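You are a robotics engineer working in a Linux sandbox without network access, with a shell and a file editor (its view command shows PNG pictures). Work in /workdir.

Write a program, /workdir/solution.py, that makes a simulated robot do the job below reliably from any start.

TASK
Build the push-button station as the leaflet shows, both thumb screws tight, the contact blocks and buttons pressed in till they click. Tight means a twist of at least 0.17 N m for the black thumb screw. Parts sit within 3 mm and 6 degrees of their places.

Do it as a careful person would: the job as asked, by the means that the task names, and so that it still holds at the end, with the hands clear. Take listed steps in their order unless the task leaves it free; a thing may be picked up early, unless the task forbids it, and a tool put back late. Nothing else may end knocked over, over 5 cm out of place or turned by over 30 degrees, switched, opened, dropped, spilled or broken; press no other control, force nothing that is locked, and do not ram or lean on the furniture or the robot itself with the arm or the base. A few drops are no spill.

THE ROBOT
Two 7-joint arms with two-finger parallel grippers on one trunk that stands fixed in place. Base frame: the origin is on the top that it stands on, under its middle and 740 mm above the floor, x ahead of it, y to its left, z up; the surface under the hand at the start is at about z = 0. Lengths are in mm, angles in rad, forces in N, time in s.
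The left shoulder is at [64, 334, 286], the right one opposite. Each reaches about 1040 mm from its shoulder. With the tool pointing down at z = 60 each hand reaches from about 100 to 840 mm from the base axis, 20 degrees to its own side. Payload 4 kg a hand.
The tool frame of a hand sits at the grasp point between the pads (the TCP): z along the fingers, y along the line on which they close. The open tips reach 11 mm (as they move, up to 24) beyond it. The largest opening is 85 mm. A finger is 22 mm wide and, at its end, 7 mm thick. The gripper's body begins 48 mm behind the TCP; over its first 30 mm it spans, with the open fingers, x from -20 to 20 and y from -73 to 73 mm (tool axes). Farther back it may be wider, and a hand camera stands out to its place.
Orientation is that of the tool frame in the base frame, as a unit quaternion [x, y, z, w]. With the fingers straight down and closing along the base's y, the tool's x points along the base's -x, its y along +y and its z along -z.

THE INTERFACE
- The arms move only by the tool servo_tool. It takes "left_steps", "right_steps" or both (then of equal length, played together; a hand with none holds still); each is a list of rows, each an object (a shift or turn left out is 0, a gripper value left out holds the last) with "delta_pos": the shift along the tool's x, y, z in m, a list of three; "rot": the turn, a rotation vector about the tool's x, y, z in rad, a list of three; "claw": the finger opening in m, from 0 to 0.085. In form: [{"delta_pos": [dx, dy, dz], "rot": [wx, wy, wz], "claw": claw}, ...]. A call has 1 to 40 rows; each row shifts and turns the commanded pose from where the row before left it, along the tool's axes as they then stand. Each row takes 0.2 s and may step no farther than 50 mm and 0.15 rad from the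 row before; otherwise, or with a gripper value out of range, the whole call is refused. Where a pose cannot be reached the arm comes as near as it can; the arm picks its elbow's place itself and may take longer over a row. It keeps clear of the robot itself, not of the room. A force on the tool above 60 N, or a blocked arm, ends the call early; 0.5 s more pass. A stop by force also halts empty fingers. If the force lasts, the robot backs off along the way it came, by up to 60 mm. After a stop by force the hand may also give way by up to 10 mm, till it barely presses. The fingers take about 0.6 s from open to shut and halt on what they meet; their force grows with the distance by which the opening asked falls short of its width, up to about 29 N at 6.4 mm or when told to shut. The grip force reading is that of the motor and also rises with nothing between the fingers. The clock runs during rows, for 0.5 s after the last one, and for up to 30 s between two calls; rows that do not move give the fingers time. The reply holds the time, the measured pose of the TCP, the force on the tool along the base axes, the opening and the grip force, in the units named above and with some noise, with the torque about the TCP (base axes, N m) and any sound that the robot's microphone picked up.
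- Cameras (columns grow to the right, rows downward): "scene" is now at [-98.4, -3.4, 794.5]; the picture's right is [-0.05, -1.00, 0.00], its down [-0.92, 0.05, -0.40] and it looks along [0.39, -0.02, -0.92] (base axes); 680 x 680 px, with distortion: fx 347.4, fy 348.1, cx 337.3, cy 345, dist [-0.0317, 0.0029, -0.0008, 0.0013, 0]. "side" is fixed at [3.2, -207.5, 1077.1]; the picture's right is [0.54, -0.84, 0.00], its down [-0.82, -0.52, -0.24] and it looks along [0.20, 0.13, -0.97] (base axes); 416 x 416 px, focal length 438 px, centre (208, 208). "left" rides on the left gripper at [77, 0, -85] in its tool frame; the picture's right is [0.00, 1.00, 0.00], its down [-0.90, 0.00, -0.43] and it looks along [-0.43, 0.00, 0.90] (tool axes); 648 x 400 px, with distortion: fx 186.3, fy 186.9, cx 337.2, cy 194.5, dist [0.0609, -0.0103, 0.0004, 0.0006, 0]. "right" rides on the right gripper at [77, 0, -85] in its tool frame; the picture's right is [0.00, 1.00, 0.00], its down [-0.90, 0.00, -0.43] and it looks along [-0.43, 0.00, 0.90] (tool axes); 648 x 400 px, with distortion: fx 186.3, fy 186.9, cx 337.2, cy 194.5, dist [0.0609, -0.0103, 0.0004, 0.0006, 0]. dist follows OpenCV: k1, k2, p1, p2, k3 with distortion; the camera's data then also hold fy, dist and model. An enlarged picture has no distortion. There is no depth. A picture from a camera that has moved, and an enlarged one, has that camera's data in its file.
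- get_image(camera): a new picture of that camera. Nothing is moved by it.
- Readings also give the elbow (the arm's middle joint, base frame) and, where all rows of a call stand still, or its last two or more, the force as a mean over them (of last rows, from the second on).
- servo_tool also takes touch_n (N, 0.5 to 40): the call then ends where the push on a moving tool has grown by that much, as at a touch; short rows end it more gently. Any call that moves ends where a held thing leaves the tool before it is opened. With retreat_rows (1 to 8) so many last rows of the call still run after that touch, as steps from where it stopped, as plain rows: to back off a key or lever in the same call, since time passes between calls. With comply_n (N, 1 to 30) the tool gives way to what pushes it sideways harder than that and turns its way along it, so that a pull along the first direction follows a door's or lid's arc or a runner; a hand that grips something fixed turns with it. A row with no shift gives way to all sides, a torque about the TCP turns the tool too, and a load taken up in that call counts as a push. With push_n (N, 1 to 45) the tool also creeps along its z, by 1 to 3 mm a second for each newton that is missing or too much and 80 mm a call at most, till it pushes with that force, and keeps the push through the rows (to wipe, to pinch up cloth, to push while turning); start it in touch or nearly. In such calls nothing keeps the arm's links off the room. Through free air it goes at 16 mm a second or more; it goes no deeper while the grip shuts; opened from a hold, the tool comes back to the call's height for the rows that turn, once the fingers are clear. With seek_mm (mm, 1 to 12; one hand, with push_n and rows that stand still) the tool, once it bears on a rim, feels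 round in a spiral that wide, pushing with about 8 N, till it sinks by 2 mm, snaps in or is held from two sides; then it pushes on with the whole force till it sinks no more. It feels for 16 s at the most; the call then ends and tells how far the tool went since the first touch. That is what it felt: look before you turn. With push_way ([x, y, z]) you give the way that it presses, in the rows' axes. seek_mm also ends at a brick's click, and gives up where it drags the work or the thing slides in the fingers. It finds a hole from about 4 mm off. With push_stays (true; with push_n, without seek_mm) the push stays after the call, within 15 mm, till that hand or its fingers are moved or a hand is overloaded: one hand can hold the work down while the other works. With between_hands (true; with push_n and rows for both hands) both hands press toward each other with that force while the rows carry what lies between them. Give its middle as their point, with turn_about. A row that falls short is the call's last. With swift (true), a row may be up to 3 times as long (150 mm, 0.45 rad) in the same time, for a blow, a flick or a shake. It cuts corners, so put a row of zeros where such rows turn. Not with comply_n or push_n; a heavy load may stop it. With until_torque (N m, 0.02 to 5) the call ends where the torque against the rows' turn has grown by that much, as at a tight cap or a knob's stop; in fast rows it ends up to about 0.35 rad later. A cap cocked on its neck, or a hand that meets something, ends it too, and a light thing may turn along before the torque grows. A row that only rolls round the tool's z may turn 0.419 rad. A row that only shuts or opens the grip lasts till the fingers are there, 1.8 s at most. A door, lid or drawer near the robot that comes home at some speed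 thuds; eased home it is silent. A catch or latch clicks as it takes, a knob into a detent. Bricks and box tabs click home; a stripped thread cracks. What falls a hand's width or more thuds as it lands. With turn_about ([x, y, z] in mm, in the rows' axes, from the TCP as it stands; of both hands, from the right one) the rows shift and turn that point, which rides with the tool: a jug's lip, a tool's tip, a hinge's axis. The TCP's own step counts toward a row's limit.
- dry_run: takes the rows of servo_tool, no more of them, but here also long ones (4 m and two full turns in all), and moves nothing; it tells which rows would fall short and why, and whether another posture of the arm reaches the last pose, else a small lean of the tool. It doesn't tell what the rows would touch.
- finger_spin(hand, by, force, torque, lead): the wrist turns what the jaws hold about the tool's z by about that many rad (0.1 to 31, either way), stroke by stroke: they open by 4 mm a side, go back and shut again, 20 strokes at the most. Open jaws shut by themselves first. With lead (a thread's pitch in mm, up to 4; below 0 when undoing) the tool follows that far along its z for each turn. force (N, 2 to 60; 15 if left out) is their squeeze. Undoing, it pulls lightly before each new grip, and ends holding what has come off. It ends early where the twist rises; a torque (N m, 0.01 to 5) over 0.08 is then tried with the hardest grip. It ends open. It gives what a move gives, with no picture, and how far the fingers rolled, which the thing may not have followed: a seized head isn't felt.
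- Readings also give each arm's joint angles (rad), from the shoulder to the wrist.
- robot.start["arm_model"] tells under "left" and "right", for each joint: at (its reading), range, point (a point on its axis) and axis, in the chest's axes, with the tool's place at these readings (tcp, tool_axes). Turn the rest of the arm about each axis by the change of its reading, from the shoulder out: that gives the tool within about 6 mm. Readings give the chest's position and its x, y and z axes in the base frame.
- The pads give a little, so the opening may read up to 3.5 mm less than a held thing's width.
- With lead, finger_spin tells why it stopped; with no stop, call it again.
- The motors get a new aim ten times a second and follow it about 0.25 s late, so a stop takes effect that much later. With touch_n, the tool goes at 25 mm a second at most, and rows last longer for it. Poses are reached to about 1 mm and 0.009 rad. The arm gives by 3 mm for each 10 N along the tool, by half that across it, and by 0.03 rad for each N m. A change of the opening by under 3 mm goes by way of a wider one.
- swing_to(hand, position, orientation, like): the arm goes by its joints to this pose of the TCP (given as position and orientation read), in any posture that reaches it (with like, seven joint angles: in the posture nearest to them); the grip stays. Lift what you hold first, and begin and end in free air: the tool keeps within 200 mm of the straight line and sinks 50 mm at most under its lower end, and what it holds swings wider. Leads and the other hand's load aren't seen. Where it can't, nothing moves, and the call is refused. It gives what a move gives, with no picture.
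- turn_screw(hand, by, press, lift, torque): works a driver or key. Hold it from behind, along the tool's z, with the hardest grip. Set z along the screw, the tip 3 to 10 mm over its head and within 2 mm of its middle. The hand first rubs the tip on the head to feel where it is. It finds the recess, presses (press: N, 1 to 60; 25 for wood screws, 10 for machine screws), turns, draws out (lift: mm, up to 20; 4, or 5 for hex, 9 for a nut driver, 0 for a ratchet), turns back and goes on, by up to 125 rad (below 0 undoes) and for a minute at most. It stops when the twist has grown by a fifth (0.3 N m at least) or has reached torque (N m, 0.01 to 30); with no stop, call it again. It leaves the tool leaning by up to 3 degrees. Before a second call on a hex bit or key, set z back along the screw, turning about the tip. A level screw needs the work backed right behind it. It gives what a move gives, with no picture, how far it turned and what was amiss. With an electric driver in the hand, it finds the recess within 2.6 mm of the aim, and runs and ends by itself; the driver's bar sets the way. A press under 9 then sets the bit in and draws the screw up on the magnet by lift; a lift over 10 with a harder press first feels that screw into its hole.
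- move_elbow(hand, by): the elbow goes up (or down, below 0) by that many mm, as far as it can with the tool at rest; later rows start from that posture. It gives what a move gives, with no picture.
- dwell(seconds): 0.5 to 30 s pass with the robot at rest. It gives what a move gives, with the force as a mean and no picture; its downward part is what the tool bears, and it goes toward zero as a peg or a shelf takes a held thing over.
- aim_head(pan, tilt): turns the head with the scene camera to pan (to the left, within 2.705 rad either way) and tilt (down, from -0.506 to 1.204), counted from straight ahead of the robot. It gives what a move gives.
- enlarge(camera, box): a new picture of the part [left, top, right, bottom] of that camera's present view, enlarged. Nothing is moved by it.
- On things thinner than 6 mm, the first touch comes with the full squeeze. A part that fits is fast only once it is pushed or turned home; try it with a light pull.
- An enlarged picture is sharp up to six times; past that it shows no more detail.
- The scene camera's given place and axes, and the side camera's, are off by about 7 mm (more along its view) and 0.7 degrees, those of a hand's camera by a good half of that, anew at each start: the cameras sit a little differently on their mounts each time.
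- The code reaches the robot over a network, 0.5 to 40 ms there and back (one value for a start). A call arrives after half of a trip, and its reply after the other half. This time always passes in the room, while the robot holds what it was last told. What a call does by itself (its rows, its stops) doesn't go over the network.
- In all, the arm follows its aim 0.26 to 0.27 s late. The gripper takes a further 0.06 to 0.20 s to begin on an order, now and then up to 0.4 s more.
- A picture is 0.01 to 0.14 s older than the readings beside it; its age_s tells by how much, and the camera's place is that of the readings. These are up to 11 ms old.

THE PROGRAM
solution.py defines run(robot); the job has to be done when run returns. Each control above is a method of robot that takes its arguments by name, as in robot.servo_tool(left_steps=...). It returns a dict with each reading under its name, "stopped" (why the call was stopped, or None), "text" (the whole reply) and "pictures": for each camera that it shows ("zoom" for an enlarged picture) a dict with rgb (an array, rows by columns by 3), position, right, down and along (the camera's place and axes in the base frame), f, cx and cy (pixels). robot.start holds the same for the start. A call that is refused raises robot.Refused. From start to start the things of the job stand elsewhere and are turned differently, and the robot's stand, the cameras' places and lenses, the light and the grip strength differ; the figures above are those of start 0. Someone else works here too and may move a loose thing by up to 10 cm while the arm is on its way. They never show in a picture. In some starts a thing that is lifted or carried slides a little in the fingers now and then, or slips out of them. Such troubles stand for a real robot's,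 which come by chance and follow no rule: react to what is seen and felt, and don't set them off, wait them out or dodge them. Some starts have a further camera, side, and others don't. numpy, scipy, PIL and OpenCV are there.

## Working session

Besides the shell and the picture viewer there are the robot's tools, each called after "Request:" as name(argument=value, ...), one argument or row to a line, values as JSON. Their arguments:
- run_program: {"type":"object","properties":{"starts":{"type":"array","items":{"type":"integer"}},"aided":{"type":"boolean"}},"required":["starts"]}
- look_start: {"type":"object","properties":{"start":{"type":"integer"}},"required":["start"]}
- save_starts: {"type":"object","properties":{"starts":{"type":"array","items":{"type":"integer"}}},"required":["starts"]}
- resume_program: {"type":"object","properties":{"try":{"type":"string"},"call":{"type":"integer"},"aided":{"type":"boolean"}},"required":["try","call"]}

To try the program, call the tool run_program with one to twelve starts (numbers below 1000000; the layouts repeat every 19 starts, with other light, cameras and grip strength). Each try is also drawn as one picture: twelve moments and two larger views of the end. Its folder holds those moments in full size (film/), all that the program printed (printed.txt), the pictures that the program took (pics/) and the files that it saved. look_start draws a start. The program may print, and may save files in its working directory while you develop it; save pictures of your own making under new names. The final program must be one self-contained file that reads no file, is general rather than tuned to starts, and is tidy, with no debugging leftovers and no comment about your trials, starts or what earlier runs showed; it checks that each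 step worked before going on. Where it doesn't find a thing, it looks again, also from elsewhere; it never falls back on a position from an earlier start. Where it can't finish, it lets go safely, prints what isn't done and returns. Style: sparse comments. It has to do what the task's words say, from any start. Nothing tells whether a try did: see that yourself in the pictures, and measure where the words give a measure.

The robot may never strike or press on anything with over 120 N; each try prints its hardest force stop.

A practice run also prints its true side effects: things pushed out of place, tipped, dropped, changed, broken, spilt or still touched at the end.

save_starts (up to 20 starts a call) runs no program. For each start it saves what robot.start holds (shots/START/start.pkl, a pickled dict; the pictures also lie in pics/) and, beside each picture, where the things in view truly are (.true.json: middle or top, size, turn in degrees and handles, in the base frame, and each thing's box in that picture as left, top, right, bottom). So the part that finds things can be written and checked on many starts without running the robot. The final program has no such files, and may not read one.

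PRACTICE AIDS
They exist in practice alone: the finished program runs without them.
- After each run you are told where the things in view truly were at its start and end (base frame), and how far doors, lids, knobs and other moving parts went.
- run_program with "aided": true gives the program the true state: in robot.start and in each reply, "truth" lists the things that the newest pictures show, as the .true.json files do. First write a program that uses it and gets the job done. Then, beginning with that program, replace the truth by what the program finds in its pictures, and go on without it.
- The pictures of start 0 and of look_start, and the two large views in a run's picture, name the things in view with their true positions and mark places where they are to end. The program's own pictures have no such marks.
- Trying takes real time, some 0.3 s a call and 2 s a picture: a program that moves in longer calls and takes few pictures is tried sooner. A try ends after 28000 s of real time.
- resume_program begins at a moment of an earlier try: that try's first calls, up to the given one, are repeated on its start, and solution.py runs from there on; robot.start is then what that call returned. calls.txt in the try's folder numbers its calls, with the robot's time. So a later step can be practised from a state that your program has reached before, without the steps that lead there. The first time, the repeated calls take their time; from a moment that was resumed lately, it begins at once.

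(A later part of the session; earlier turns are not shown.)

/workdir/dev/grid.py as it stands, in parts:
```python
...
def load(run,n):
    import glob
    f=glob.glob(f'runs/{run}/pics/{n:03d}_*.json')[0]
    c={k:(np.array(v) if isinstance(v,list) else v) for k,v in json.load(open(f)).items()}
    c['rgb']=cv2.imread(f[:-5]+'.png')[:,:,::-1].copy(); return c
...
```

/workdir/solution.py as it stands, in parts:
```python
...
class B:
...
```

```bash
cd /workdir; cut -c1-330 runs/008_start4/printed.txt | grep -v "^w \|^up\|^left_\|^right_\|^chest" | tail -n +4
```

```text
time: 19.0 | left_position: [180.1, 60.3, 150.1] | left_orientation: [1.0, -0.001, -0.001, 0.002] | left_ft_force: [-0.8, 0.0, -0.3] | left_torque: [0.01, 0.03, 0.01] | left_width: 85.3 | left_grip_force: 0.0 | left_joint angles: [1.115, 0.213, -0.033, 2.213, 0.007, 0.712, -1.152] | left_elbow: [103.0, 254.4, 697.9]
dwell 20.1 [180.1, 60.2, 150.0] [1.0, -0.001, -0.001, 0.002] [0.8, 0.5, -0.7] [0.07, -0.02, 0.01] 85.3 None []
dwell 21.6 [180.1, 60.2, 150.0] [1.0, -0.001, -0.001, 0.002] [-0.1, 0.0, 0.1] [-0.05, 0.12, -0.1] 85.3 None []
1.05 times; it has an f, cx and cy of its own dict_keys(['stopped', 'text', '1.05 times; it has an f, cx and cy of its own', 'pictures']) {'position': array([256.9,  60.9, 234.2]), 'right': array([-0.0033, -1.    ,  0.0011]), 'down': array([-0.9019,  0.0035,  0.4317]), 'along': array([-4.317e-01,  4.000e-04, -9.020e-01]), 'f': 1
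taken dict_keys(['stopped', 'text', 'taken', 'pictures'])
down80 22.7 [179.8, 60.4, 68.1] [1.0, -0.001, -0.002, 0.0] [-0.2, 0.5, 0.5] None 85.3 None []
still 23.4 [179.6, 60.4, 67.7] [1.0, -0.001, -0.001, 0.002] [-0.1, 0.1, -0.3] [-0.11, 0.09, 0.24] 85.3 None []
still 24.2 [179.7, 60.3, 67.7] [1.0, -0.001, -0.001, 0.002] [-1.3, -0.8, 0.5] [0.31, 0.01, -0.15] 85.3 None []
still 25.8 [179.7, 60.3, 67.7] [1.0, -0.001, -0.001, 0.002] [-0.1, -1.1, -0.7] [0.16, -0.25, -0.11] 85.3 None []
x1 26.5 [180.7, 59.3, 68.8] [1.0, -0.001, -0.001, 0.002] [-0.1, 1.2, -0.1] None 85.3 None []
still 27.3 [180.6, 59.3, 68.7] [1.0, -0.001, -0.001, 0.002] [-0.5, -0.3, -0.2] [-0.22, -0.12, 0.03] 85.3 None []
y.3 28.0 [181.6, 59.1, 68.8] [1.0, -0.001, -0.001, 0.002] [0.3, -0.3, 0.0] None 85.3 None []
still 28.8 [181.5, 59.2, 68.7] [1.0, -0.001, -0.001, 0.002] [-0.4, 0.3, -0.5] [-0.25, -0.18, -0.64] 85.3 None []
y20 29.8 [182.3, 40.0, 69.7] [1.0, -0.002, -0.001, 0.001] [0.3, -0.5, -0.5] None 85.3 None []
still 30.5 [182.3, 40.2, 69.7] [1.0, -0.001, -0.001, 0.002] [-0.1, -1.1, 0.2] [-0.29, 0.29, -0.27] 85.3 None []
rz.01 31.3 [181.1, 39.0, 68.9] [1.0, -0.006, -0.001, 0.002] [-0.1, -0.4, -0.3] None 85.3 None []
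still 32.0 [181.2, 39.1, 69.0] [1.0, -0.005, -0.001, 0.002] [-0.5, -0.3, -0.4] [-0.21, -0.08, -0.05] 85.3 None []
rz.3 33.0 [181.3, 39.1, 69.7] [0.989, 0.149, 0.0, -0.001] [-0.2, 0.6, 0.3] None 85.3 None []
still 33.8 [181.3, 39.2, 69.6] [0.989, 0.149, 0.0, 0.0] [0.5, -0.7, 0.6] [0.35, -0.05, 0.15] 85.3 None []
down 34.7 [180.7, 38.9, 38.7] [0.989, 0.149, -0.001, -0.001] [-0.8, 0.0, 0.0] None 85.3 None []
touch85 39.6 [181.3, 39.6, 10.7] [0.989, 0.149, 0.0, 0.0] [0.0, 0.2, 1.0] None 85.3 stopped in row 17 (left hand): the force on the tool changed by as much as was asked; the commanded pose now lies on the row's line, as far along as the tool got []
  still 40.5 [181.3, 39.6, 10.7] [0.989, 0.149, 0.0, 0.0] [0.1, 0.2, -0.7] [0.07, 0.08, 0.24] 85.3 None []
touch70 44.0 [180.9, 38.9, 16.2] [0.989, 0.149, 0.0, 0.0] [-0.5, -0.8, 1.1] None 70.3 stopped in row 5 (left hand): the force on the tool changed by as much as was asked; the commanded pose now lies on the row's line, as far along as the tool got []
  still 45.0 [180.9, 38.9, 16.2] [0.989, 0.149, 0.0, 0.0] [0.5, 0.6, 0.9] [0.12, 0.28, 0.72] 70.3 None []
touch58 48.8 [181.3, 39.6, 19.2] [0.989, 0.149, 0.0, 0.0] [0.4, -0.2, 0.8] None 58.4 stopped in row 7 (left hand): the force on the tool changed by as much as was asked; the commanded pose now lies on the row's line, as far along as the tool got []
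  still 49.7 [181.2, 39.7, 19.2] [0.989, 0.149, 0.0, 0.0] [1.6, 0.7, 0.1] [0.38, -0.23, 0.84] 58.4 None []
touch45 53.5 [180.4, 38.9, 21.6] [0.989, 0.149, 0.0, 0.0] [0.2, 0.1, 0.5] None 45.3 stopped in row 7 (left hand): the force on the tool changed by as much as was asked; the commanded pose now lies on the row's line, as far along as the tool got []
  still 54.5 [181.6, 38.8, 21.6] [0.989, 0.149, 0.0, 0.0] [0.4, 0.1, -0.2] [0.25, -0.04, 0.33] 45.3 None []
touch30 58.4 [181.5, 38.7, 23.4] [0.989, 0.149, 0.0, 0.0] [-0.1, 0.1, 0.9] None 30.4 stopped in row 7 (left hand): the force on the tool changed by as much as was asked; the commanded pose now lies on the row's line, as far along as the tool got []
  still 59.4 [181.6, 38.6, 23.4] [0.989, 0.149, 0.0, 0.0] [0.5, 0.1, -0.7] [0.02, 0.08, 0.39] 30.4 None []
touch22 63.3 [180.9, 39.2, 23.9] [0.989, 0.149, 0.0, 0.0] [0.2, 0.4, 0.5] None 22.4 stopped in row 7 (left hand): the force on the tool changed by as much as was asked; the commanded pose now lies on the row's line, as far along as the tool got []
  still 64.3 [181.0, 39.2, 24.0] [0.989, 0.149, 0.0, 0.001] [-0.2, 0.4, 0.0] [-0.08, -0.13, 0.27] 22.4 None []
touch12 68.4 [180.9, 39.4, 24.3] [0.989, 0.149, 0.0, 0.001] [-0.4, 1.0, 1.0] None 12.3 stopped in row 9 (left hand): the force on the tool changed by as much as was asked; the commanded pose now lies on the row's line, as far along as the tool got []
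  still 69.4 [180.9, 39.3, 24.3] [0.989, 0.149, 0.0, 0.001] [-0.2, 1.0, 0.3] [-0.05, 0.12, 0.28] 12.3 None []
touch0 73.7 [180.7, 39.1, 23.9] [0.989, 0.149, 0.0, 0.001] [0.2, 0.3, 0.1] None 0.0 stopped in row 9 (left hand): the force on the tool changed by as much as was asked; the commanded pose now lies on the row's line, as far along as the tool got []
  still 74.6 [180.7, 39.1, 23.9] [0.989, 0.149, 0.0, 0.001] [0.6, 0.1, 0.3] [-0.28, 0.01, 0.41] 0.0 None []
touch 78.4 [180.4, 39.9, 23.9] [0.989, 0.149, 0.0, 0.001] [0.9, -0.7, -0.2] None 0.0 stopped in row 12 (left hand): the force on the tool changed by as much as was asked; the commanded pose now lies on the row's line, as far along as the tool got []
push 81.9 [180.4, 39.9, 23.8] [0.989, 0.149, 0.0, 0.002] [0.0, 2.7, 18.2] [-1.1, 3.09, 19.23] 0.0 None []
still 82.9 [180.4, 39.9, 23.8] [0.989, 0.149, 0.0, 0.002] [-0.8, 3.0, 19.1] [-0.93, 3.02, 18.66] 0.0 None []
touch 86.5 [180.4, 40.2, 23.8] [0.989, 0.149, 0.0, 0.001] [-1.1, 0.0, 1.2] None 0.0 stopped in row 11 (left hand): the force on the tool changed by as much as was asked; the commanded pose now lies on the row's line, as far along as the tool got []
still 87.4 [180.7, 40.1, 23.8] [0.989, 0.149, 0.0, 0.002] [-0.4, -0.4, 0.3] [0.02, -0.1, 0.54] 0.0 None []
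time: 88.2
left joints allow a turn about the tool's z of: [5.934, -2.618]
head pan, tilt: [-0.061, 1.019]
```

```bash
mkdir -p /workdir/src; cd /workdir; cat > src/10_geometry.py <<'E'
"""Builds the push-button station: contact blocks, cover, thumb screws, legend plates, buttons.

Lengths are in mm, angles in rad, poses are 4 x 4 matrices. The frame of the box and of the parts
in it has x to the right and y to the back, as seen from the side marked FRONT.
"""
from functools import cache, cached_property
from itertools import product

import cv2
import numpy as np
from scipy.spatial import cKDTree
from scipy.spatial.transform import Rotation

# ---------------------------------------------------------------- poses

DOWN = np.diag([-1.0, 1.0, -1.0, 1.0])
HANDS = ("left", "right")


def pose(position=(0, 0, 0), axes=np.eye(3)):
    T = np.eye(4)
    T[:3, :3], T[:3, 3] = axes, position
    return T


def shift(x=0.0, y=0.0, z=0.0):
    return pose((x, y, z))


def turn(x=0.0, y=0.0, z=0.0):
    return pose(axes=Rotation.from_rotvec([x, y, z]).as_matrix())


def inv(T):
    return pose(-T[:3, 3] @ T[:3, :3], T[:3, :3].T)


def apply(T, points):
    return np.asarray(points, float) @ T[:3, :3].T + T[:3, 3]


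def unit(v):
    return v / np.maximum(np.linalg.norm(v, axis=-1, keepdims=True), 1e-9)


def rotvec(T):
    return Rotation.from_matrix(T[:3, :3]).as_rotvec()


def tilt_of(T):
    return np.arccos(np.clip(T[2, 2], -1, 1))


def yaw_of(T):
    return np.arctan2(T[1, 0] - T[0, 1], T[0, 0] + T[1, 1])


def levelled(T):
    return shift(*T[:3, 3]) @ turn(z=yaw_of(T))


def apart(A, B):
    return np.linalg.norm(A[:3, 3] - B[:3, 3]), np.linalg.norm(rotvec(inv(A) @ B))


def between(A, B, part):
    return pose(A[:3, 3] + part * (B[:3, 3] - A[:3, 3]), (A @ turn(*part * rotvec(inv(A) @ B)))[:3, :3])


def sphere_points(count):
    z = 1 - (2 * np.arange(count) + 1) / count
    angle = np.arange(count) * np.pi * (3 - np.sqrt(5))
    return np.c_[np.sqrt(1 - z * z) * np.cos(angle), np.sqrt(1 - z * z) * np.sin(angle), z]


E
cat > src/20_shapes.py <<'E'
# ---------------------------------------------------------------- shapes

SIGHTS = sphere_points(200)


def rectangle(width, depth, x=0.0, y=0.0):
    return np.array([[-1, -1], [1, -1], [1, 1], [-1, 1]]) * [width / 2, depth / 2] + [x, y]


def circle(radius, x=0.0, y=0.0, sides=48):
    angle = np.arange(sides) * 2 * np.pi / sides
    return radius * np.c_[np.cos(angle), np.sin(angle)] + [x, y]


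def walk(outline, step, trim=0.0):
    """Evenly spaced points on a closed outline and the directions there, sparing the corners."""
    sides = np.roll(outline, -1, 0) - outline
    lengths = np.linalg.norm(sides, axis=1)
    starts = np.r_[0, np.cumsum(lengths)]
    count = max(int(starts[-1] / step), 12)
    s = (np.arange(count) + 0.5) * starts[-1] / count
    i = np.searchsorted(starts, s) - 1
    keep = (np.minimum(s - starts[i], starts[i + 1] - s) >= trim) | (len(outline) > 12)
    along = unit(sides[i])
    return (outline[i] + along * (s - starts[i])[:, None])[keep], along[keep]


def lifted(points, z):
    return np.c_[points, np.broadcast_to(z, len(points))]


def prism_planes(outline, low, high):
    outline = outline[::3] if len(outline) > 16 else outline
    normals = unit(np.roll(outline, -1, 0) - outline) @ [[0, -1], [1, 0]]
    planes = np.r_[np.c_[lifted(normals, 0), (normals * outline).sum(1)], [[0, 0, 1, high], [0, 0, -1, -low]]]
    return planes[np.minimum(np.arange(18), len(planes) - 1)]


def hidden(planes, eye, points, slack=0.25):
    """Which points lie behind or in one of these convex solids, as seen from the eye."""
    room = planes[..., 3] - slack - planes[..., :3] @ eye
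    rate = ((points - eye) @ planes[..., :3].reshape(-1, 3).T).reshape(len(points), *room.shape)
    t = room / np.where(np.abs(rate) < 1e-9, 1e-9, rate)
    enter = np.where(rate <= -1e-9, t, 0).max(2)
    leave = np.where(rate > -1e-9, t, 1).min(2)
    return (enter < np.minimum(leave, 1)).any(1)


class Shape:
    """Painted convex solids with the edges that a camera sees on them."""

    def __init__(self, step, fine=1.0, symmetry=1):
        self.step, self.fine, self.symmetry = step, fine, symmetry
        self.solids, self.lines, self.drums, self.holes = [], [], [], []

    def edge(self, outline, z, trim=1.0):
        points, along = walk(outline, self.fine, trim)
        self.lines.append(np.c_[lifted(points, z), lifted(along, 0)])
        return self

    def hole(self, outline, z):
        self.holes.append(outline.astype(np.float32))
        return self.edge(outline, z)

    def prism(self, outline, low, high, paint, edges="top bottom sides", trim=1.0):
        self.solids.append((outline, low, high, paint))
        for name, z in (("top", high), ("bottom", low)):
            if name in edges:
                self.edge(outline, z, trim)
        if "sides" in edges:
            for corner, z in product(outline, np.arange(low + 1, high - 0.5, self.fine)):
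                self.lines.append(np.array([[*corner, z, 0, 0, 1]]))
        return self

    def drum(self, radius, low, high, paint, edges="top bottom sides", x=0.0, y=0.0):
        if "sides" in edges:
            self.drums.append((radius, np.arange(low + 0.7, high - 0.5, self.fine), np.array([x, y])))
        return self.prism(circle(radius, x, y), low, high, paint, edges.replace("sides", ""))

    @cached_property
    def planes(self):
        return np.array([prism_planes(*solid[:3]) for solid in self.solids])

    @cached_property
    def skin(self):
        """Surface points, their normals and their paints."""
        rows, paints = [], []
        for outline, low, high, paint in self.solids:
            rim, along = walk(outline, self.step)
            count = max(round((high - low) / self.step), 1)
            faces = [np.c_[lifted(rim, z), lifted(along @ [[0, -1], [1, 0]], 0)]
                     for z in low + (np.arange(count) + 0.5) * (high - low) / count]
            spans = [np.linspace(a, b, 2 * max(round((b - a) / self.step), 1) + 1)[1::2]
                     for a, b in zip(outline.min(0), outline.max(0))]
            flat = np.array([p for p in product(*spans) if cv2.pointPolygonTest(outline.astype(np.float32), p, False) > 0
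                             and all(cv2.pointPolygonTest(hole, p, False) < 0 for hole in self.holes)]).reshape(-1, 2)
            faces += [np.c_[lifted(flat, z), np.tile([0, 0, up], (len(flat), 1))] for z, up in ((high, 1), (low, -1))]
            rows += faces
            paints += [paint] * sum(map(len, faces))
        rows = np.concatenate(rows)
        outside = ((rows[:, :3] + 0.3 * rows[:, 3:]) @ self.planes[..., :3].transpose(0, 2, 1)
                   - self.planes[:, None, :, 3]).max(2).min(0) > 0
        return rows[outside, :3], rows[outside, 3:], np.array(paints)[outside]

    @cached_property
    def hull(self):
        """Points that fingers must keep off."""
        rims = [lifted(np.r_[walk(outline, self.step)[0], outline[::1 + len(outline) // 12]], z)
                for outline, low, high, _ in self.solids for z in (low, high)]
        return np.concatenate([self.skin[0]] + rims)

    @cached_property
    def middle(self):
        return (self.hull.min(0) + self.hull.max(0)) / 2

    @cached_property
    def radius(self):
        return np.linalg.norm(self.hull - self.middle, axis=1).max()

    @cached_property
    def patches(self):
        """A sample of the painted skin, and the area that each point shows towards each of SIGHTS."""
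        points, normals, paints = (a[self.skin[2] != ""] for a in self.skin)
        some = np.random.default_rng(0).permutation(len(points))[:450]
        area = self.step ** 2 * len(points) / len(some)
        points, normals, paints = points[some], normals[some], paints[some]
        shown = [np.maximum(normals @ way, 0) * ~hidden(self.planes, way * 2000, points) for way in SIGHTS]
        return points, paints, (area * np.array(shown)).astype(np.float32)

    @cached_property
    def creases(self):
        return np.concatenate(self.lines)

    def edges(self, eye):
        """Edge points and directions that are in sight from the eye, with the outlines of round parts."""
        rows = [self.creases]
        for radius, levels, centre in self.drums:
            off = eye[:2] - centre
            if np.hypot(*off) > 1.05 * radius:
                for angle in np.arctan2(off[1], off[0]) + np.array([-1, 1]) * np.arccos(radius / np.hypot(*off)):
                    xy = centre + radius * np.array([np.cos(angle), np.sin(angle)])
                    rows.append(np.array([[*xy, z, 0, 0, 1] for z in levels]))
        rows = np.concatenate(rows)
        return rows[~hidden(self.planes, eye, rows[:, :3])]


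SEATS, SEAT_Y, SCREW_X = (-48.0, 0.0, 48.0), -5.5, 87.0
BOX_FLOOR, BOX_TOP, BOARD_TOP = 5.0, 50.0, 10.0
COVER_LIP, COVER_TOP = 6.0, 12.0
PLATE_HOLE, PLATE_TOP, PLATE_REST = -7.5, 4.0, 17.0
STEM, SHANK = 18.0, 16.0
LEAFLET_LEAN = turn(x=np.radians(63))


def box_shape():
    shape = Shape(3, 2.5).prism(rectangle(220, 104), 0, 4, "", "top", 4)
    for wall in (rectangle(153, 2.8, 0, -27.6), rectangle(153, 2.8, 0, 27.6),
                 rectangle(21.7, 58, -87.15), rectangle(21.7, 58, 87.15),
                 np.array([[-76.3, -26.2], [-66.3, -26.2], [-76.3, -16.2]])):
        shape.prism(wall, 4, BOX_TOP, "yellow", "")
    shape.prism(rectangle(152.6, 52.4), 4, BOX_FLOOR, "yellow", "").edge(rectangle(196, 58), BOX_TOP, 5)
    shape.edge(np.array([[-66.3, -26.2], [76.3, -26.2], [76.3, 26.2], [-76.3, 26.2], [-76.3, -16.2]]), BOX_TOP)
    for x in (-SCREW_X, SCREW_X):
        shape.edge(circle(3, x), BOX_TOP).edge(circle(3, x), BOX_TOP)
    for x in SEATS:
        shape.edge(rectangle(28, 40, x, SEAT_Y), 11)
    return shape


def cover_shape():
    shape = Shape(3, 2).prism(rectangle(196, 58), COVER_LIP, COVER_TOP, "grey", "top bottom", 5)
    shape.prism(rectangle(150, 50), 0, COVER_LIP, "", "")
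    shape.edge(np.array([[-94, -26], [-79, -26], [-94, -15]]), COVER_TOP)
    for x in (-SCREW_X, SCREW_X):
        shape.edge(circle(3.3, x), COVER_TOP).edge(circle(3.3, x), COVER_TOP)
    for x in SEATS:
        shape.hole(circle(11.6, x, SEAT_Y), COVER_TOP).edge(rectangle(37.5, 48.5, x, 2), COVER_TOP + 2, 2)
    return shape


def block_shape(colour):
    shape = Shape(2.5, symmetry=2).prism(rectangle(22, 34), 0, 12, "black", "bottom sides")
    shape.prism(rectangle(22, 34), 12, 28, colour).prism(rectangle(9, 9), 28, 34, "light", "top")
    return shape.drum(2.75, 28, 29.5, "light", "top", y=11.5).drum(2.75, 28, 29.5, "light", "top", y=-11.5)


def screw_shape():
    return Shape(2, symmetry=0).drum(2.5, 0, SHANK, "light").drum(11.3, SHANK, 32, "black")


def plate_shape(colour):
    shape = Shape(2.5).prism(rectangle(36, 47), 0, PLATE_TOP, colour).hole(circle(11.6, 0, PLATE_HOLE), PLATE_TOP)
    shape.prism(rectangle(36, 12, 0, 17.5), PLATE_TOP, 9.9, colour, "top sides")
    return shape.prism(rectangle(33.5, 10, 0, 17.5), 9.9, 10, "light", "top")


def button_shape(colour):
    shape = Shape(2.5, symmetry=0).drum(11, 0, STEM, "black").drum(15, STEM, 31, "")
    if colour == "red":
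        return shape.drum(12, 31, 37, "", "").drum(17.5, 37, 46, "red").drum(15, 46, 49, "red", "top")
    return shape.drum(12, 31, 34, colour, "top")


def contact_board_shape():
    shape = Shape(4, 5).prism(rectangle(230, 200), 0, BOARD_TOP, "wood", "top", 4)
    return shape.drum(8, BOARD_TOP, 25, "wood", "top", -87, -72).drum(8, BOARD_TOP, 25, "wood", "top", -87, -17)


def button_board_shape():
    shape = Shape(4, 5).prism(rectangle(210, 200), 0, BOARD_TOP, "wood", "top", 4)
    for x in (-68, 0, 68):
        shape.drum(17, BOARD_TOP, 31, "wood", "top", x, 48).prism(rectangle(24, 47, x, -53.5), BOARD_TOP, PLATE_REST, "", "")
    return shape


def leaflet_shape():
    return Shape(10, 8).prism(rectangle(420, 297, 0, 148.5), -3, 0, "light", "top", 8)


COLOURS = ("green", "red", "blue")
SHAPES = {"box": box_shape(), "cover": cover_shape(), "screw": screw_shape(), "leaflet": leaflet_shape(),
          "contact board": contact_board_shape(), "button board": button_board_shape(),
          **{f"{colour} block": block_shape(colour) for colour in COLOURS[:2]},
          **{f"{colour} plate": plate_shape(colour) for colour in COLOURS},
          **{f"{colour} button": button_shape(colour) for colour in COLOURS}}


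class Thing:
    def __init__(self, kind, T):
        self.kind, self.T, self.fitted = kind, T, False

    @property
    def shape(self):
        return SHAPES[self.kind]

    @property
    def sort(self):
        return self.kind.split()[-1]

    @property
    def middle(self):
        return apply(self.T, self.shape.middle)


E
cat > src/40_arm.py <<'E'
# ---------------------------------------------------------------- arms

class Trouble(Exception):
    pass


def tip_length(width):
    return np.sqrt(57.15 ** 2 - (width / 2 - 5.5) ** 2) - 32.8


@cache
def hand_boxes(width):
    """Low and high corners of the boxes that make up a hand; the first four are its fingers."""
    half, tip = width / 2, tip_length(width)
    side = [(11, half, half + 7.5, tip - 38, tip), (9, half + 7.5, half + 15, tip - 42, tip - 6),
            (15, half - 1, half + 35, tip - 62, tip - 39), (20, 0, max(half + 35, 66), -100, min(tip - 60, -48))]
    boxes = [([-x, min(s * a, s * b), low], [x, max(s * a, s * b), high]) for x, a, b, low, high in side for s in (-1, 1)]
    boxes += [([-38, -38, -150], [38, 38, -100]), ([-57, -18, -122], [-31, 18, -83]), ([38, -14, -128], [101, 14, -82])]
    return np.array(boxes, float)


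CORNERS = np.array(list(product((0, 1), repeat=3)))


def box_distances(boxes, points):
    out = np.abs(points[:, None] - boxes.mean(1)) - (boxes[:, 1] - boxes[:, 0]) / 2
    return np.linalg.norm(np.maximum(out, 0), axis=2) + np.minimum(out.max(2), 0)


class Chain:
    """An arm's kinematics, from the robot's own model."""

    def __init__(self, start, hand):
        model, chest = start["arm_model"][hand], pose(start["chest position"], np.transpose(start["chest axes"]))
        self.limits = np.array(model["range"])
        self.points = apply(chest, model["point"] + [model["tcp"]])
        self.axes = unit(np.array(model["axis"]) @ chest[:3, :3].T)
        self.tool = chest[:3, :3] @ np.transpose(model["tool_axes"])
        self.points, self.axes, tool = self.forward(-np.array(model["at"]))
        self.tool = tool[:3, :3]

    def forward(self, joints):
        turns = Rotation.from_rotvec(self.axes * np.asarray(joints)[:, None]).as_matrix()
        R, points, axes = np.eye(3), [self.points[0]], []
        for i in range(7):
            axes.append(R @ self.axes[i])
            R = R @ turns[i]
            points.append(points[-1] + R @ (self.points[i + 1] - self.points[i]))
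        return np.array(points), np.array(axes), pose(points[7], R @ self.tool)

    def solve(self, T, swivel=0.0, near=None):
        """Joint angles for this pose with the third one given, or None."""
        if near is None:
            upper, lower, hand = (np.linalg.norm(self.points[a] - self.points[a + 2]) for a in (1, 3, 5))
            wrist = T[:3, 3] - hand * T[:3, 2] - self.points[1]
            span = np.linalg.norm(wrist)
            bend = np.arccos(np.clip((span ** 2 - upper ** 2 - lower ** 2) / (2 * upper * lower), -1, 1))
            if not 0.25 < bend < self.limits[3, 1] + 0.03:
                return None
            side, ahead = lower * np.sin(bend) * np.sin(swivel), lower * np.sin(bend) * np.cos(swivel)
            flat = np.sqrt(max(wrist[0] ** 2 + wrist[1] ** 2 - side ** 2, 1))
            heading = np.arctan2(wrist[1], wrist[0]) - np.arctan2(side * self.axes[2, 2], flat)
            pitch = np.arctan2(flat, wrist[2]) - np.arctan2(ahead, upper + lower * np.cos(bend))
            joints = np.array([heading * self.axes[0, 2], pitch, swivel, bend, 0, 0, 0])
            M = self.tool @ self.forward(joints)[2][:3, :3].T @ T[:3, :3] @ self.tool.T
            joints[4:] = (np.arctan2(M[1, 2], M[0, 2]) * self.axes[4, 2], np.arccos(np.clip(M[2, 2], -1, 1)),
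                          np.arctan2(M[2, 1], -M[2, 0]) * self.axes[6, 2])
        else:
            joints = np.array(near, float)
        free = [0, 1, 3, 4, 5, 6]
        for _ in range(15):
            points, axes, tool = self.forward(joints)
            error = np.r_[T[:3, 3] - points[7], 300 * rotvec(T @ inv(tool))]
            if np.abs(error).max() < 0.5:
                if near is None:
                    joints = (joints + np.pi) % (2 * np.pi) - np.pi
                return joints if self.slack(joints).min() > 0.04 else None
            J = np.c_[np.cross(axes, points[7] - points[:7]), 300 * axes].T[:, free]
            joints[free] += np.clip(np.linalg.solve(J.T @ J + 30 * np.eye(6), J.T @ error), -0.4, 0.4)
        return None

    def slack(self, joints):
        return np.minimum(joints - self.limits[:, 0], self.limits[:, 1] - joints)

    def strain(self, joints):
        """How awkward a posture is: near its limits the arm shifts its elbow by itself."""
        return np.maximum(0, np.array([0.6, 0.5, 0.5, 0.15, 0.6, 0.25, 0.9]) - self.slack(joints)) @ [2, 2, 2, 8, 2, 4, 2] \
            + 0.6 * abs(joints[2]) + 3 * max(0, 0.3 - abs(joints[5]))

    def balls(self, joints):
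        """Centres and radii of balls that cover the arm from above its shoulder to its wrist."""
        p, _, tool = self.forward(joints)
        centres = np.r_[np.linspace(p[1], p[3], 10)[2:], np.linspace(p[3], p[5], 8)[1:], np.linspace(p[5], p[6], 4)[1:]]
        return centres, np.r_[np.full(17, 52.0), 68.0], tool


def robot_points(chains):
    """Points on the trunk and on the columns that carry the shoulders."""
    rings = [lifted(circle(57), z) for z in range(0, 50, 6)]
    rings += [lifted(walk(rectangle(210, 56, -27), 4)[0], z) for z in range(72, 112, 6)]
    rings += [lifted(circle(26, -10 - 0.15 * (z - 100), sides=16), z) for z in range(100, 800, 12)]
    rings += [np.array([-80, 0, 810]) + 75 * sphere_points(150)]
    columns = {hand: np.concatenate([lifted(circle(48 if z < 170 else 56, *chain.points[0, :2]), z) for z in range(0, 340, 7)])
               for hand, chain in chains.items()}
    return np.concatenate(rings), columns


class Room:
    """What the arms must keep clear of."""

    def __init__(self, chains):
        self.things, self.chains = [], chains
        self.far, self.right, self.left, self.near = np.inf, -np.inf, np.inf, -np.inf
        self.trunk, self.columns = robot_points(chains)

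    def cloud(self, without=()):
        points = [apply(thing.T, thing.shape.hull) for thing in self.things if thing not in without]
        return cKDTree(np.concatenate(points + [self.trunk, *self.columns.values()]), balanced_tree=False)

    def off_walls(self, points):
        return np.minimum(self.far - points[:, 0], points[:, 1] - self.right)

    def hand_room(self, cloud, T, width, reach=30.0):
        """Free space round the fingers and round the rest of the hand, up to the reach."""
        boxes = hand_boxes(round(width))
        corners = apply(T, boxes[:, CORNERS, [0, 1, 2]].reshape(-1, 3))
        gaps = np.minimum(corners[:, 2], self.off_walls(corners) - 15).reshape(-1, 8).min(1)
        close = cloud.query_ball_point(apply(T, [10, 0, -65]), 122 + reach, return_sorted=False)
        points = apply(inv(T), cloud.data[close])
        for i, (low, high) in enumerate(boxes):
            inside = points[((points > low - reach) & (points < high + reach)).all(1)]
            if len(inside):
                gaps[i] = min(gaps[i], box_distances(boxes[i:i + 1], inside).min())
        return min(gaps[:4].min(), reach), min(gaps[4:].min(), reach)

    def arm_room(self, cloud, hand, joints, other_joints):
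        centres, radii, tool = self.chains[hand].balls(joints)
        gaps = [(cloud.query(centres[2:], distance_upper_bound=140)[0] - radii[2:]).min(),
                (np.minimum(self.off_walls(centres) - 20, centres[:, 2]) - radii).min()]
        others, other_radii, other_tool = self.chains[other(hand)].balls(other_joints)
        centres, others = (np.r_[c, apply(T, [[10, 0, -70]])] for c, T in ((centres, tool), (others, other_tool)))
        spans = np.linalg.norm(centres[:, None] - others, axis=2) - np.r_[radii, 105][:, None] - np.r_[other_radii, 105]
        return min(*gaps, spans.min())


def other(hand):
    return HANDS[hand == "left"]


class Body:
    """The robot's moves, with the commanded poses and the last readings."""

    def __init__(self, robot):
        self.robot, self.reply = robot, robot.start
        self.chains = {hand: Chain(robot.start, hand) for hand in HANDS}
        self.room = Room(self.chains)
        self.aim = {hand: self.tool(hand) for hand in HANDS}
        self.load = dict.fromkeys(HANDS)
        self.sounds = ""

    def tool(self, hand):
        return pose(self.reply[f"{hand}_position"], Rotation.from_quat(self.reply[f"{hand}_orientation"]).as_matrix())

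    def joints(self, hand):
        return np.array(self.reply[f"{hand}_joint angles"])

    def width(self, hand):
        return self.reply[f"{hand}_width"]

    def force(self, hand):
        return np.array(self.reply.get(f"{hand}_mean force") or self.reply[f"{hand}_ft_force"])

    def note(self, reply):
        self.reply = reply
        self.sounds += " ".join(line for line in reply["text"].splitlines() if "sound" in line or "heard" in line)
        return reply["stopped"]

    def servo(self, hand, rows, **options):
        return self.note(self.robot.servo_tool(**{f"{hand}_steps": rows}, **options))

    def rest(self, hand, rows=1):
        self.servo(hand, [{}] * rows)

    def open(self, hand, width):
        self.servo(hand, [{"claw": float(np.clip(width, 0, 85)) / 1000}] * 2)

    def glide(self, hand, T, step=30.0, touch=None):
        """Go straight to T. With touch, say whether something stopped the hand; else a stop is trouble."""
        start = self.aim[hand]
        length, angle = apart(start, T)
        count = int(np.ceil(max(length / step, angle / min(0.12, step / 150), 1)))
        way = [between(start, T, i / count) for i in range(count + 1)]
        rows = [{"delta_pos": (d[:3, 3] / 1000).tolist(), "rot": rotvec(d).tolist()}
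                for d in (inv(a) @ b for a, b in zip(way, way[1:]))] + ([] if touch else [{}])
        for i in range(0, len(rows), 40):
            stopped = self.servo(hand, rows[i:i + 40], **({"touch_n": touch} if touch else {}))
            if stopped:
                self.aim[hand] = self.tool(hand)
                if touch and "row's line" in stopped:
                    done = (self.tool(hand) - start)[:3, 3] @ (T - start)[:3, 3] / max(length, 1e-6) ** 2
                    self.aim[hand] = between(start, T, np.clip(done, 0, 1))
                    return True
                raise Trouble(f"the {hand} hand was stopped: {stopped}")
        self.aim[hand] = T
        if apart(self.tool(hand), T)[0] > 12:
            self.aim[hand] = self.tool(hand)
            raise Trouble(f"the {hand} hand fell short")
        return False

    def posture(self, cloud, hand, poses, margin=12.0):
        """The easiest posture in which the arm passes through these poses: (strain, joints at each) or None."""
        chain, best = self.chains[hand], None
        for swivel in (0.0, 0.45, -0.45, 0.9, -0.9):
            if best and best[0] < 0.6 * abs(swivel) + 0.2:
                break
            found = []
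            for T in poses:
                joints = chain.solve(T, swivel, found[-1] if found else None)
                if joints is None or self.room.arm_room(cloud, hand, joints, self.parked(other(hand))) < margin:
                    break
                found.append(joints)
            else:
                strain = max(map(chain.strain, found))
                if not best or strain < best[0]:
                    best = strain, found
        return best

    def parked(self, hand):
        heading = 0.5 if hand == "left" else 0.0
        return np.array([heading * self.chains[hand].axes[0, 2], -0.3, 0, 1.3, 0, 1.3, 0])

    def way_room(self, cloud, hand, start, end):
        """The least free space on the way between two postures, not counting its very ends."""
        count, least = int(np.abs(end - start).max() / 0.06) + 3, np.inf
        for part in np.linspace(0, 1, count)[1:-1]:
            joints = start + part * (end - start)
            tool = self.chains[hand].forward(joints)[2]
            gaps = [*self.room.hand_room(cloud, tool, self.width(hand)),
                    self.room.arm_room(cloud, hand, joints, self.joints(other(hand))) + 10]
            if self.load[hand]:
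                thing, grip = self.load[hand]
                points = apply(tool @ grip, thing.shape.hull[::7])
                gaps += [cloud.query(points, distance_upper_bound=40)[0].min(), points[:, 2].min()]
            least = min(least, *gaps)
            if least < 0:
                break
        return least

    def swing(self, hand, joints, T=None, splits=3):
        chain, start = self.chains[hand], self.joints(hand)
        T = chain.forward(joints)[2] if T is None else T
        try:
            stopped = self.note(self.robot.swing_to(hand=hand, position=T[:3, 3].tolist(), like=joints.tolist(),
                                                    orientation=Rotation.from_matrix(T[:3, :3]).as_quat().tolist()))
        except self.robot.Refused as refusal:
            if not splits:
                raise Trouble(f"the {hand} arm can't get there: {refusal}")
            self.swing(hand, (start + joints) / 2, splits=splits - 1)
            return self.swing(hand, joints, T, splits - 1)
        self.aim[hand] = self.tool(hand) if stopped else T
        if stopped:
            raise Trouble(f"the {hand} arm was stopped: {stopped}")

    def travel(self, hand, joints, T=None):
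        """Swing to a posture, by way of higher ones where the direct way is tight."""
        chain, start = self.chains[hand], self.joints(hand)
        cloud = self.room.cloud([self.load[hand][0]] if self.load[hand] else ())

        def above(joints, rise):
            tool = chain.forward(joints)[2]
            found = chain.solve(shift(z=rise) @ tool, near=joints)
            return joints if found is None else found

        def tucked(joints, heading):
            return np.array([heading, -0.1, 0, 2.0, 0, 1.2, joints[6]])

        routes = [[], [above((start + joints) / 2, 80)], [above(start, 90), above(joints, 90)],
                  [above(start, 200), above(joints, 200)],
                  [above(start, 90), tucked(start, start[0]), tucked(joints, joints[0]), above(joints, 90)],
                  [above(start, 90), self.parked(hand), above(joints, 90)]]
        best = None
        for route in routes:
            stops = [start, *route, joints]
            room = min(self.way_room(cloud, hand, a, b) for a, b in zip(stops, stops[1:]))
            if not best or room > best[0] + 2:
                best = room, route
            if room > 22:
                break
        if best[0] < 3:
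            raise Trouble(f"no free way for the {hand} arm")
        for stop in best[1]:
            if np.abs(stop - self.joints(hand)).max() > 0.05:
                self.swing(hand, stop)
        self.swing(hand, joints, T)

    def park(self, hand):
        if np.abs(self.joints(hand) - self.parked(hand)).max() > 0.3:
            self.travel(hand, self.parked(hand))

    def bring(self, hand, joints, T):
        self.park(other(hand))
        self.travel(hand, joints, T)


E
cat > dev/truth.py <<'E'

NAMES={'station box':'box','station cover':'cover','black thumb screw':'screw','button station leaflet':'leaflet','contact board':'contact board','button board':'button board'}
def kind_of(n):
    if n in NAMES: return NAMES[n]
    w=n.split(); return w[0]+' '+w[-1]
def true_things(truth):
    out=[]
    for t in truth:
        k=kind_of(t['name']); T=shift(*t['centre'])@turn(z=np.radians(t['yaw']))
        if k=='leaflet': T=T@shift(0,-96.5,-132)@LEAFLET_LEAN
        else: T=T@shift(z=-t['size'][2]/2)
        th=Thing(k,T); th.true_tilt=t['tilt']; th.true_centre=np.array(t['centre']); out.append(th)
    return out
E
cat > dev/collect.py <<'E'

import pickle
def run(robot):
    b=Body(robot); log=[]
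    b.room.things=true_things(robot.start['truth']); b.room.far=690; b.room.right=[t for t in b.room.things if t.kind=='button board'][0].T[1,3]-380
    def shot(cam,box,tag):
        p=robot.enlarge(camera=cam,box=[int(round(v)) for v in box])['pictures']['zoom']
        p['rgb']=cv2.imencode('.png',p['rgb'])[1]
        log.append(dict(cam=cam,tag=tag,pic=p,tool=None if cam=='scene' else b.tool(cam),aim=None if cam=='scene' else b.aim[cam],width=None if cam=='scene' else b.width(cam),joints=None if cam=='scene' else b.joints(cam)))
    def px(c,P):
        d=P-c['position'];z=d@c['along'];return np.array([c['f']*(d@c['right'])/z+c['cx'],c['f']*(d@c['down'])/z+c['cy']]),z
    def hshot(h,P,rad,tag):
        T=b.tool(h);c=dict(position=apply(T,[77,0,-84.5]),right=T[:3,1],down=T[:3,:3]@[-.902,0,-.431],along=T[:3,:3]@[-.431,0,.902],f=187,cx=337.2,cy=194.5)
        u,z=px(c,P);r=max(33,187*rad/z)
        shot(h,[max(0,u[0]-r*1.62),max(0,u[1]-r),min(648,u[0]+r*1.62),min(400,u[1]+r)],tag)
    for h in HANDS:
        b.glide(h,shift(-40,0,100)@b.aim[h])
    for h in HANDS: b.swing(h,b.parked(h))
    sc=robot.start['pictures']['scene']
    shot('scene',[0,0,680,680],'all')
    for y in (330,0,-330):
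        u,z=px(sc,np.array([320,y,0.]));r=sc['f']*300/z
        shot('scene',[u[0]-r,u[1]-r,u[0]+r,u[1]+r],'tile')
    things=b.room.things
    for i,t in enumerate(things):
        if t.sort in('leaflet','board') or t.kind in('red plate','blue plate'): continue
        u,z=px(sc,t.middle);r=max(56,sc['f']*(t.shape.radius+20)/z)
        shot('scene',[u[0]-r,u[1]-r,u[0]+r,u[1]+r],i)
    cloud=b.room.cloud(); rng=np.random.default_rng(1)
    box=[t for t in things if t.kind=='box'][0]
    jobs=[]
    for h in HANDS:
        for a,ahead,hh in ((np.pi/2,0,175),(-np.pi/2,0,175),(0.,10,220),(np.pi,10,220),(np.pi/2,77,140)):
            T=box.T@turn(z=a)@shift(77-ahead,0,50+hh-85)@DOWN
            p=b.posture(cloud,h,[T])
            if p and min(b.room.hand_room(cloud,T,85))>15: jobs.append((h,p[1],[T],box,90))
    for t in things:
        if t.sort in('leaflet','board','box'): continue
        opts=[]
        for h in HANDS:
            for a in np.arange(8)*np.pi/4+rng.uniform(0,1):
                H=shift(*t.middle)@turn(z=a)@shift(z=110)@DOWN
                for s in(-1,1):
                    Ts=[H@shift(-60,s*80,0),H] if t.sort!='cover' else [H@shift(-100,0,-30),H@shift(0,0,-30)]
                    if min(min(b.room.hand_room(cloud,T,85)) for T in Ts)<20: continue
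                    p=b.posture(cloud,h,Ts)
                    if p: opts.append((p[0]+rng.uniform(0,.3)+np.linalg.norm(b.chains[h].points[1]-t.middle)/1000,h,p[1],Ts)); break
        if not opts: print('no view',t.kind); continue
        o=min(opts,key=lambda o:o[0]); jobs.append((o[1],o[2],o[3],t,t.shape.radius*(1.7 if t.sort!='cover' else .9)))
    jobs.sort(key=lambda j:j[0])
    for h,qs,Ts,t,rad in jobs:
        try:
            b.bring(h,qs[0],Ts[0]); b.rest(h); hshot(h,t.middle+[0,0,25*(t.sort=='box')],rad,things.index(t))
            for T in Ts[1:]:
                b.glide(h,T); hshot(h,t.middle,rad,things.index(t))
            d=np.abs(b.joints(h)-qs[-1]).max()
            if d>.25: print('posture off',t.kind,h,b.joints(h),np.round(qs[-1],2))
        except Trouble as e: print('trouble',t.kind,h,e)
    start={k:v for k,v in robot.start.items() if k!='pictures'}
    start['pictures']={k:{a:x for a,x in v.items() if a!='rgb'} for k,v in robot.start['pictures'].items()}
    pickle.dump(dict(start=start,log=log),open('data.pkl','wb'))
    print('done',len(log),b.reply['time'])
E
cat src/10*.py src/20*.py src/40*.py dev/truth.py dev/collect.py > solution.py; python3 - <<'E'
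import pickle,numpy as np,time,json
exec(open('/workdir/solution.py').read())
d=pickle.load(open('/workdir/shots/4/start.pkl','rb'))
class R: start=d
b=Body(R); b.room.things=true_things(json.load(open('/workdir/shots/4/pics/000_scene.true.json'))['things'])
t=time.time(); c=b.room.cloud(); print(c.n,time.time()-t)
for k,s in SHAPES.items(): print(k,len(s.hull),len(s.creases),len(s.patches[0]),s.radius)
print(time.time()-t)
for h in HANDS:
  for sw in (0,.45,-.9):
    T=shift(300,50,100)@turn(z=2.5)@DOWN@turn(y=.4); t=time.time(); print(b.chains[h].solve(T,sw),time.time()-t)
t=time.time();print(b.posture(c,'left',[T]),time.time()-t)
t=time.time();print(b.room.hand_room(c,T,85),time.time()-t)
t=time.time();print(b.way_room(c,'left',b.parked('left'),b.chains['left'].solve(T)),time.time()-t)
E
```

```text
49753 0.3303797245025635
box 11274 794 450 124.21352583354198
cover 3434 886 450 102.37675517420935
screw 703 170 450 19.58800653461194
leaflet 2957 172 450 257.205171021113
contact board 6851 188 450 152.90928683373028
button board 7078 219 450 145.82609505846338
green block 1108 478 450 26.43860813280457
red block 1108 478 450 26.43860813280457
green plate 1002 589 450 30.02082610455615
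red plate 1002 589 450 30.02082610455615
blue plate 1002 589 450 30.02082610455615
green button 889 401 368 20.808652046684813
red button 1484 638 450 28.72716484444645
blue button 889 401 368 20.808652046684813
2.4419875144958496
[ 0.96322904  0.3532353   0.          2.43838581  1.81382245  0.12704565
 -2.11306323] 0.0016987323760986328
[ 1.31971119  0.36834172  0.45        2.45076243 -2.10996744  0.05581102
  1.81652687] 0.0010898113250732422
[ 0.28616282  0.5309465  -0.9         2.41787644  1.64682234  0.55747734
 -1.93359852] 0.0010151863098144531
[ 1.26041489  0.66856838  0.          1.72683902  0.47358234  0.93953434
 -2.22208785] 0.0010361671447753906
[ 1.5514253   0.69730871  0.45        1.73966764  0.13612792  0.86423357
 -1.91763319] 0.0010256767272949219
[ 0.73171921  0.88105393 -0.9         1.70504738  1.03005369  1.32663259
 -2.67633544] 0.0009937286376953125
(np.float64(0.6398893011146367), [array([ 0.60604103,  0.39754112, -0.45      ,  2.42696616,  1.68151222,
        0.30507817, -1.97770833])]) 0.006481170654296875
(30.0, 30.0) 0.0011925697326660156
30.0 0.06365704536437988
```

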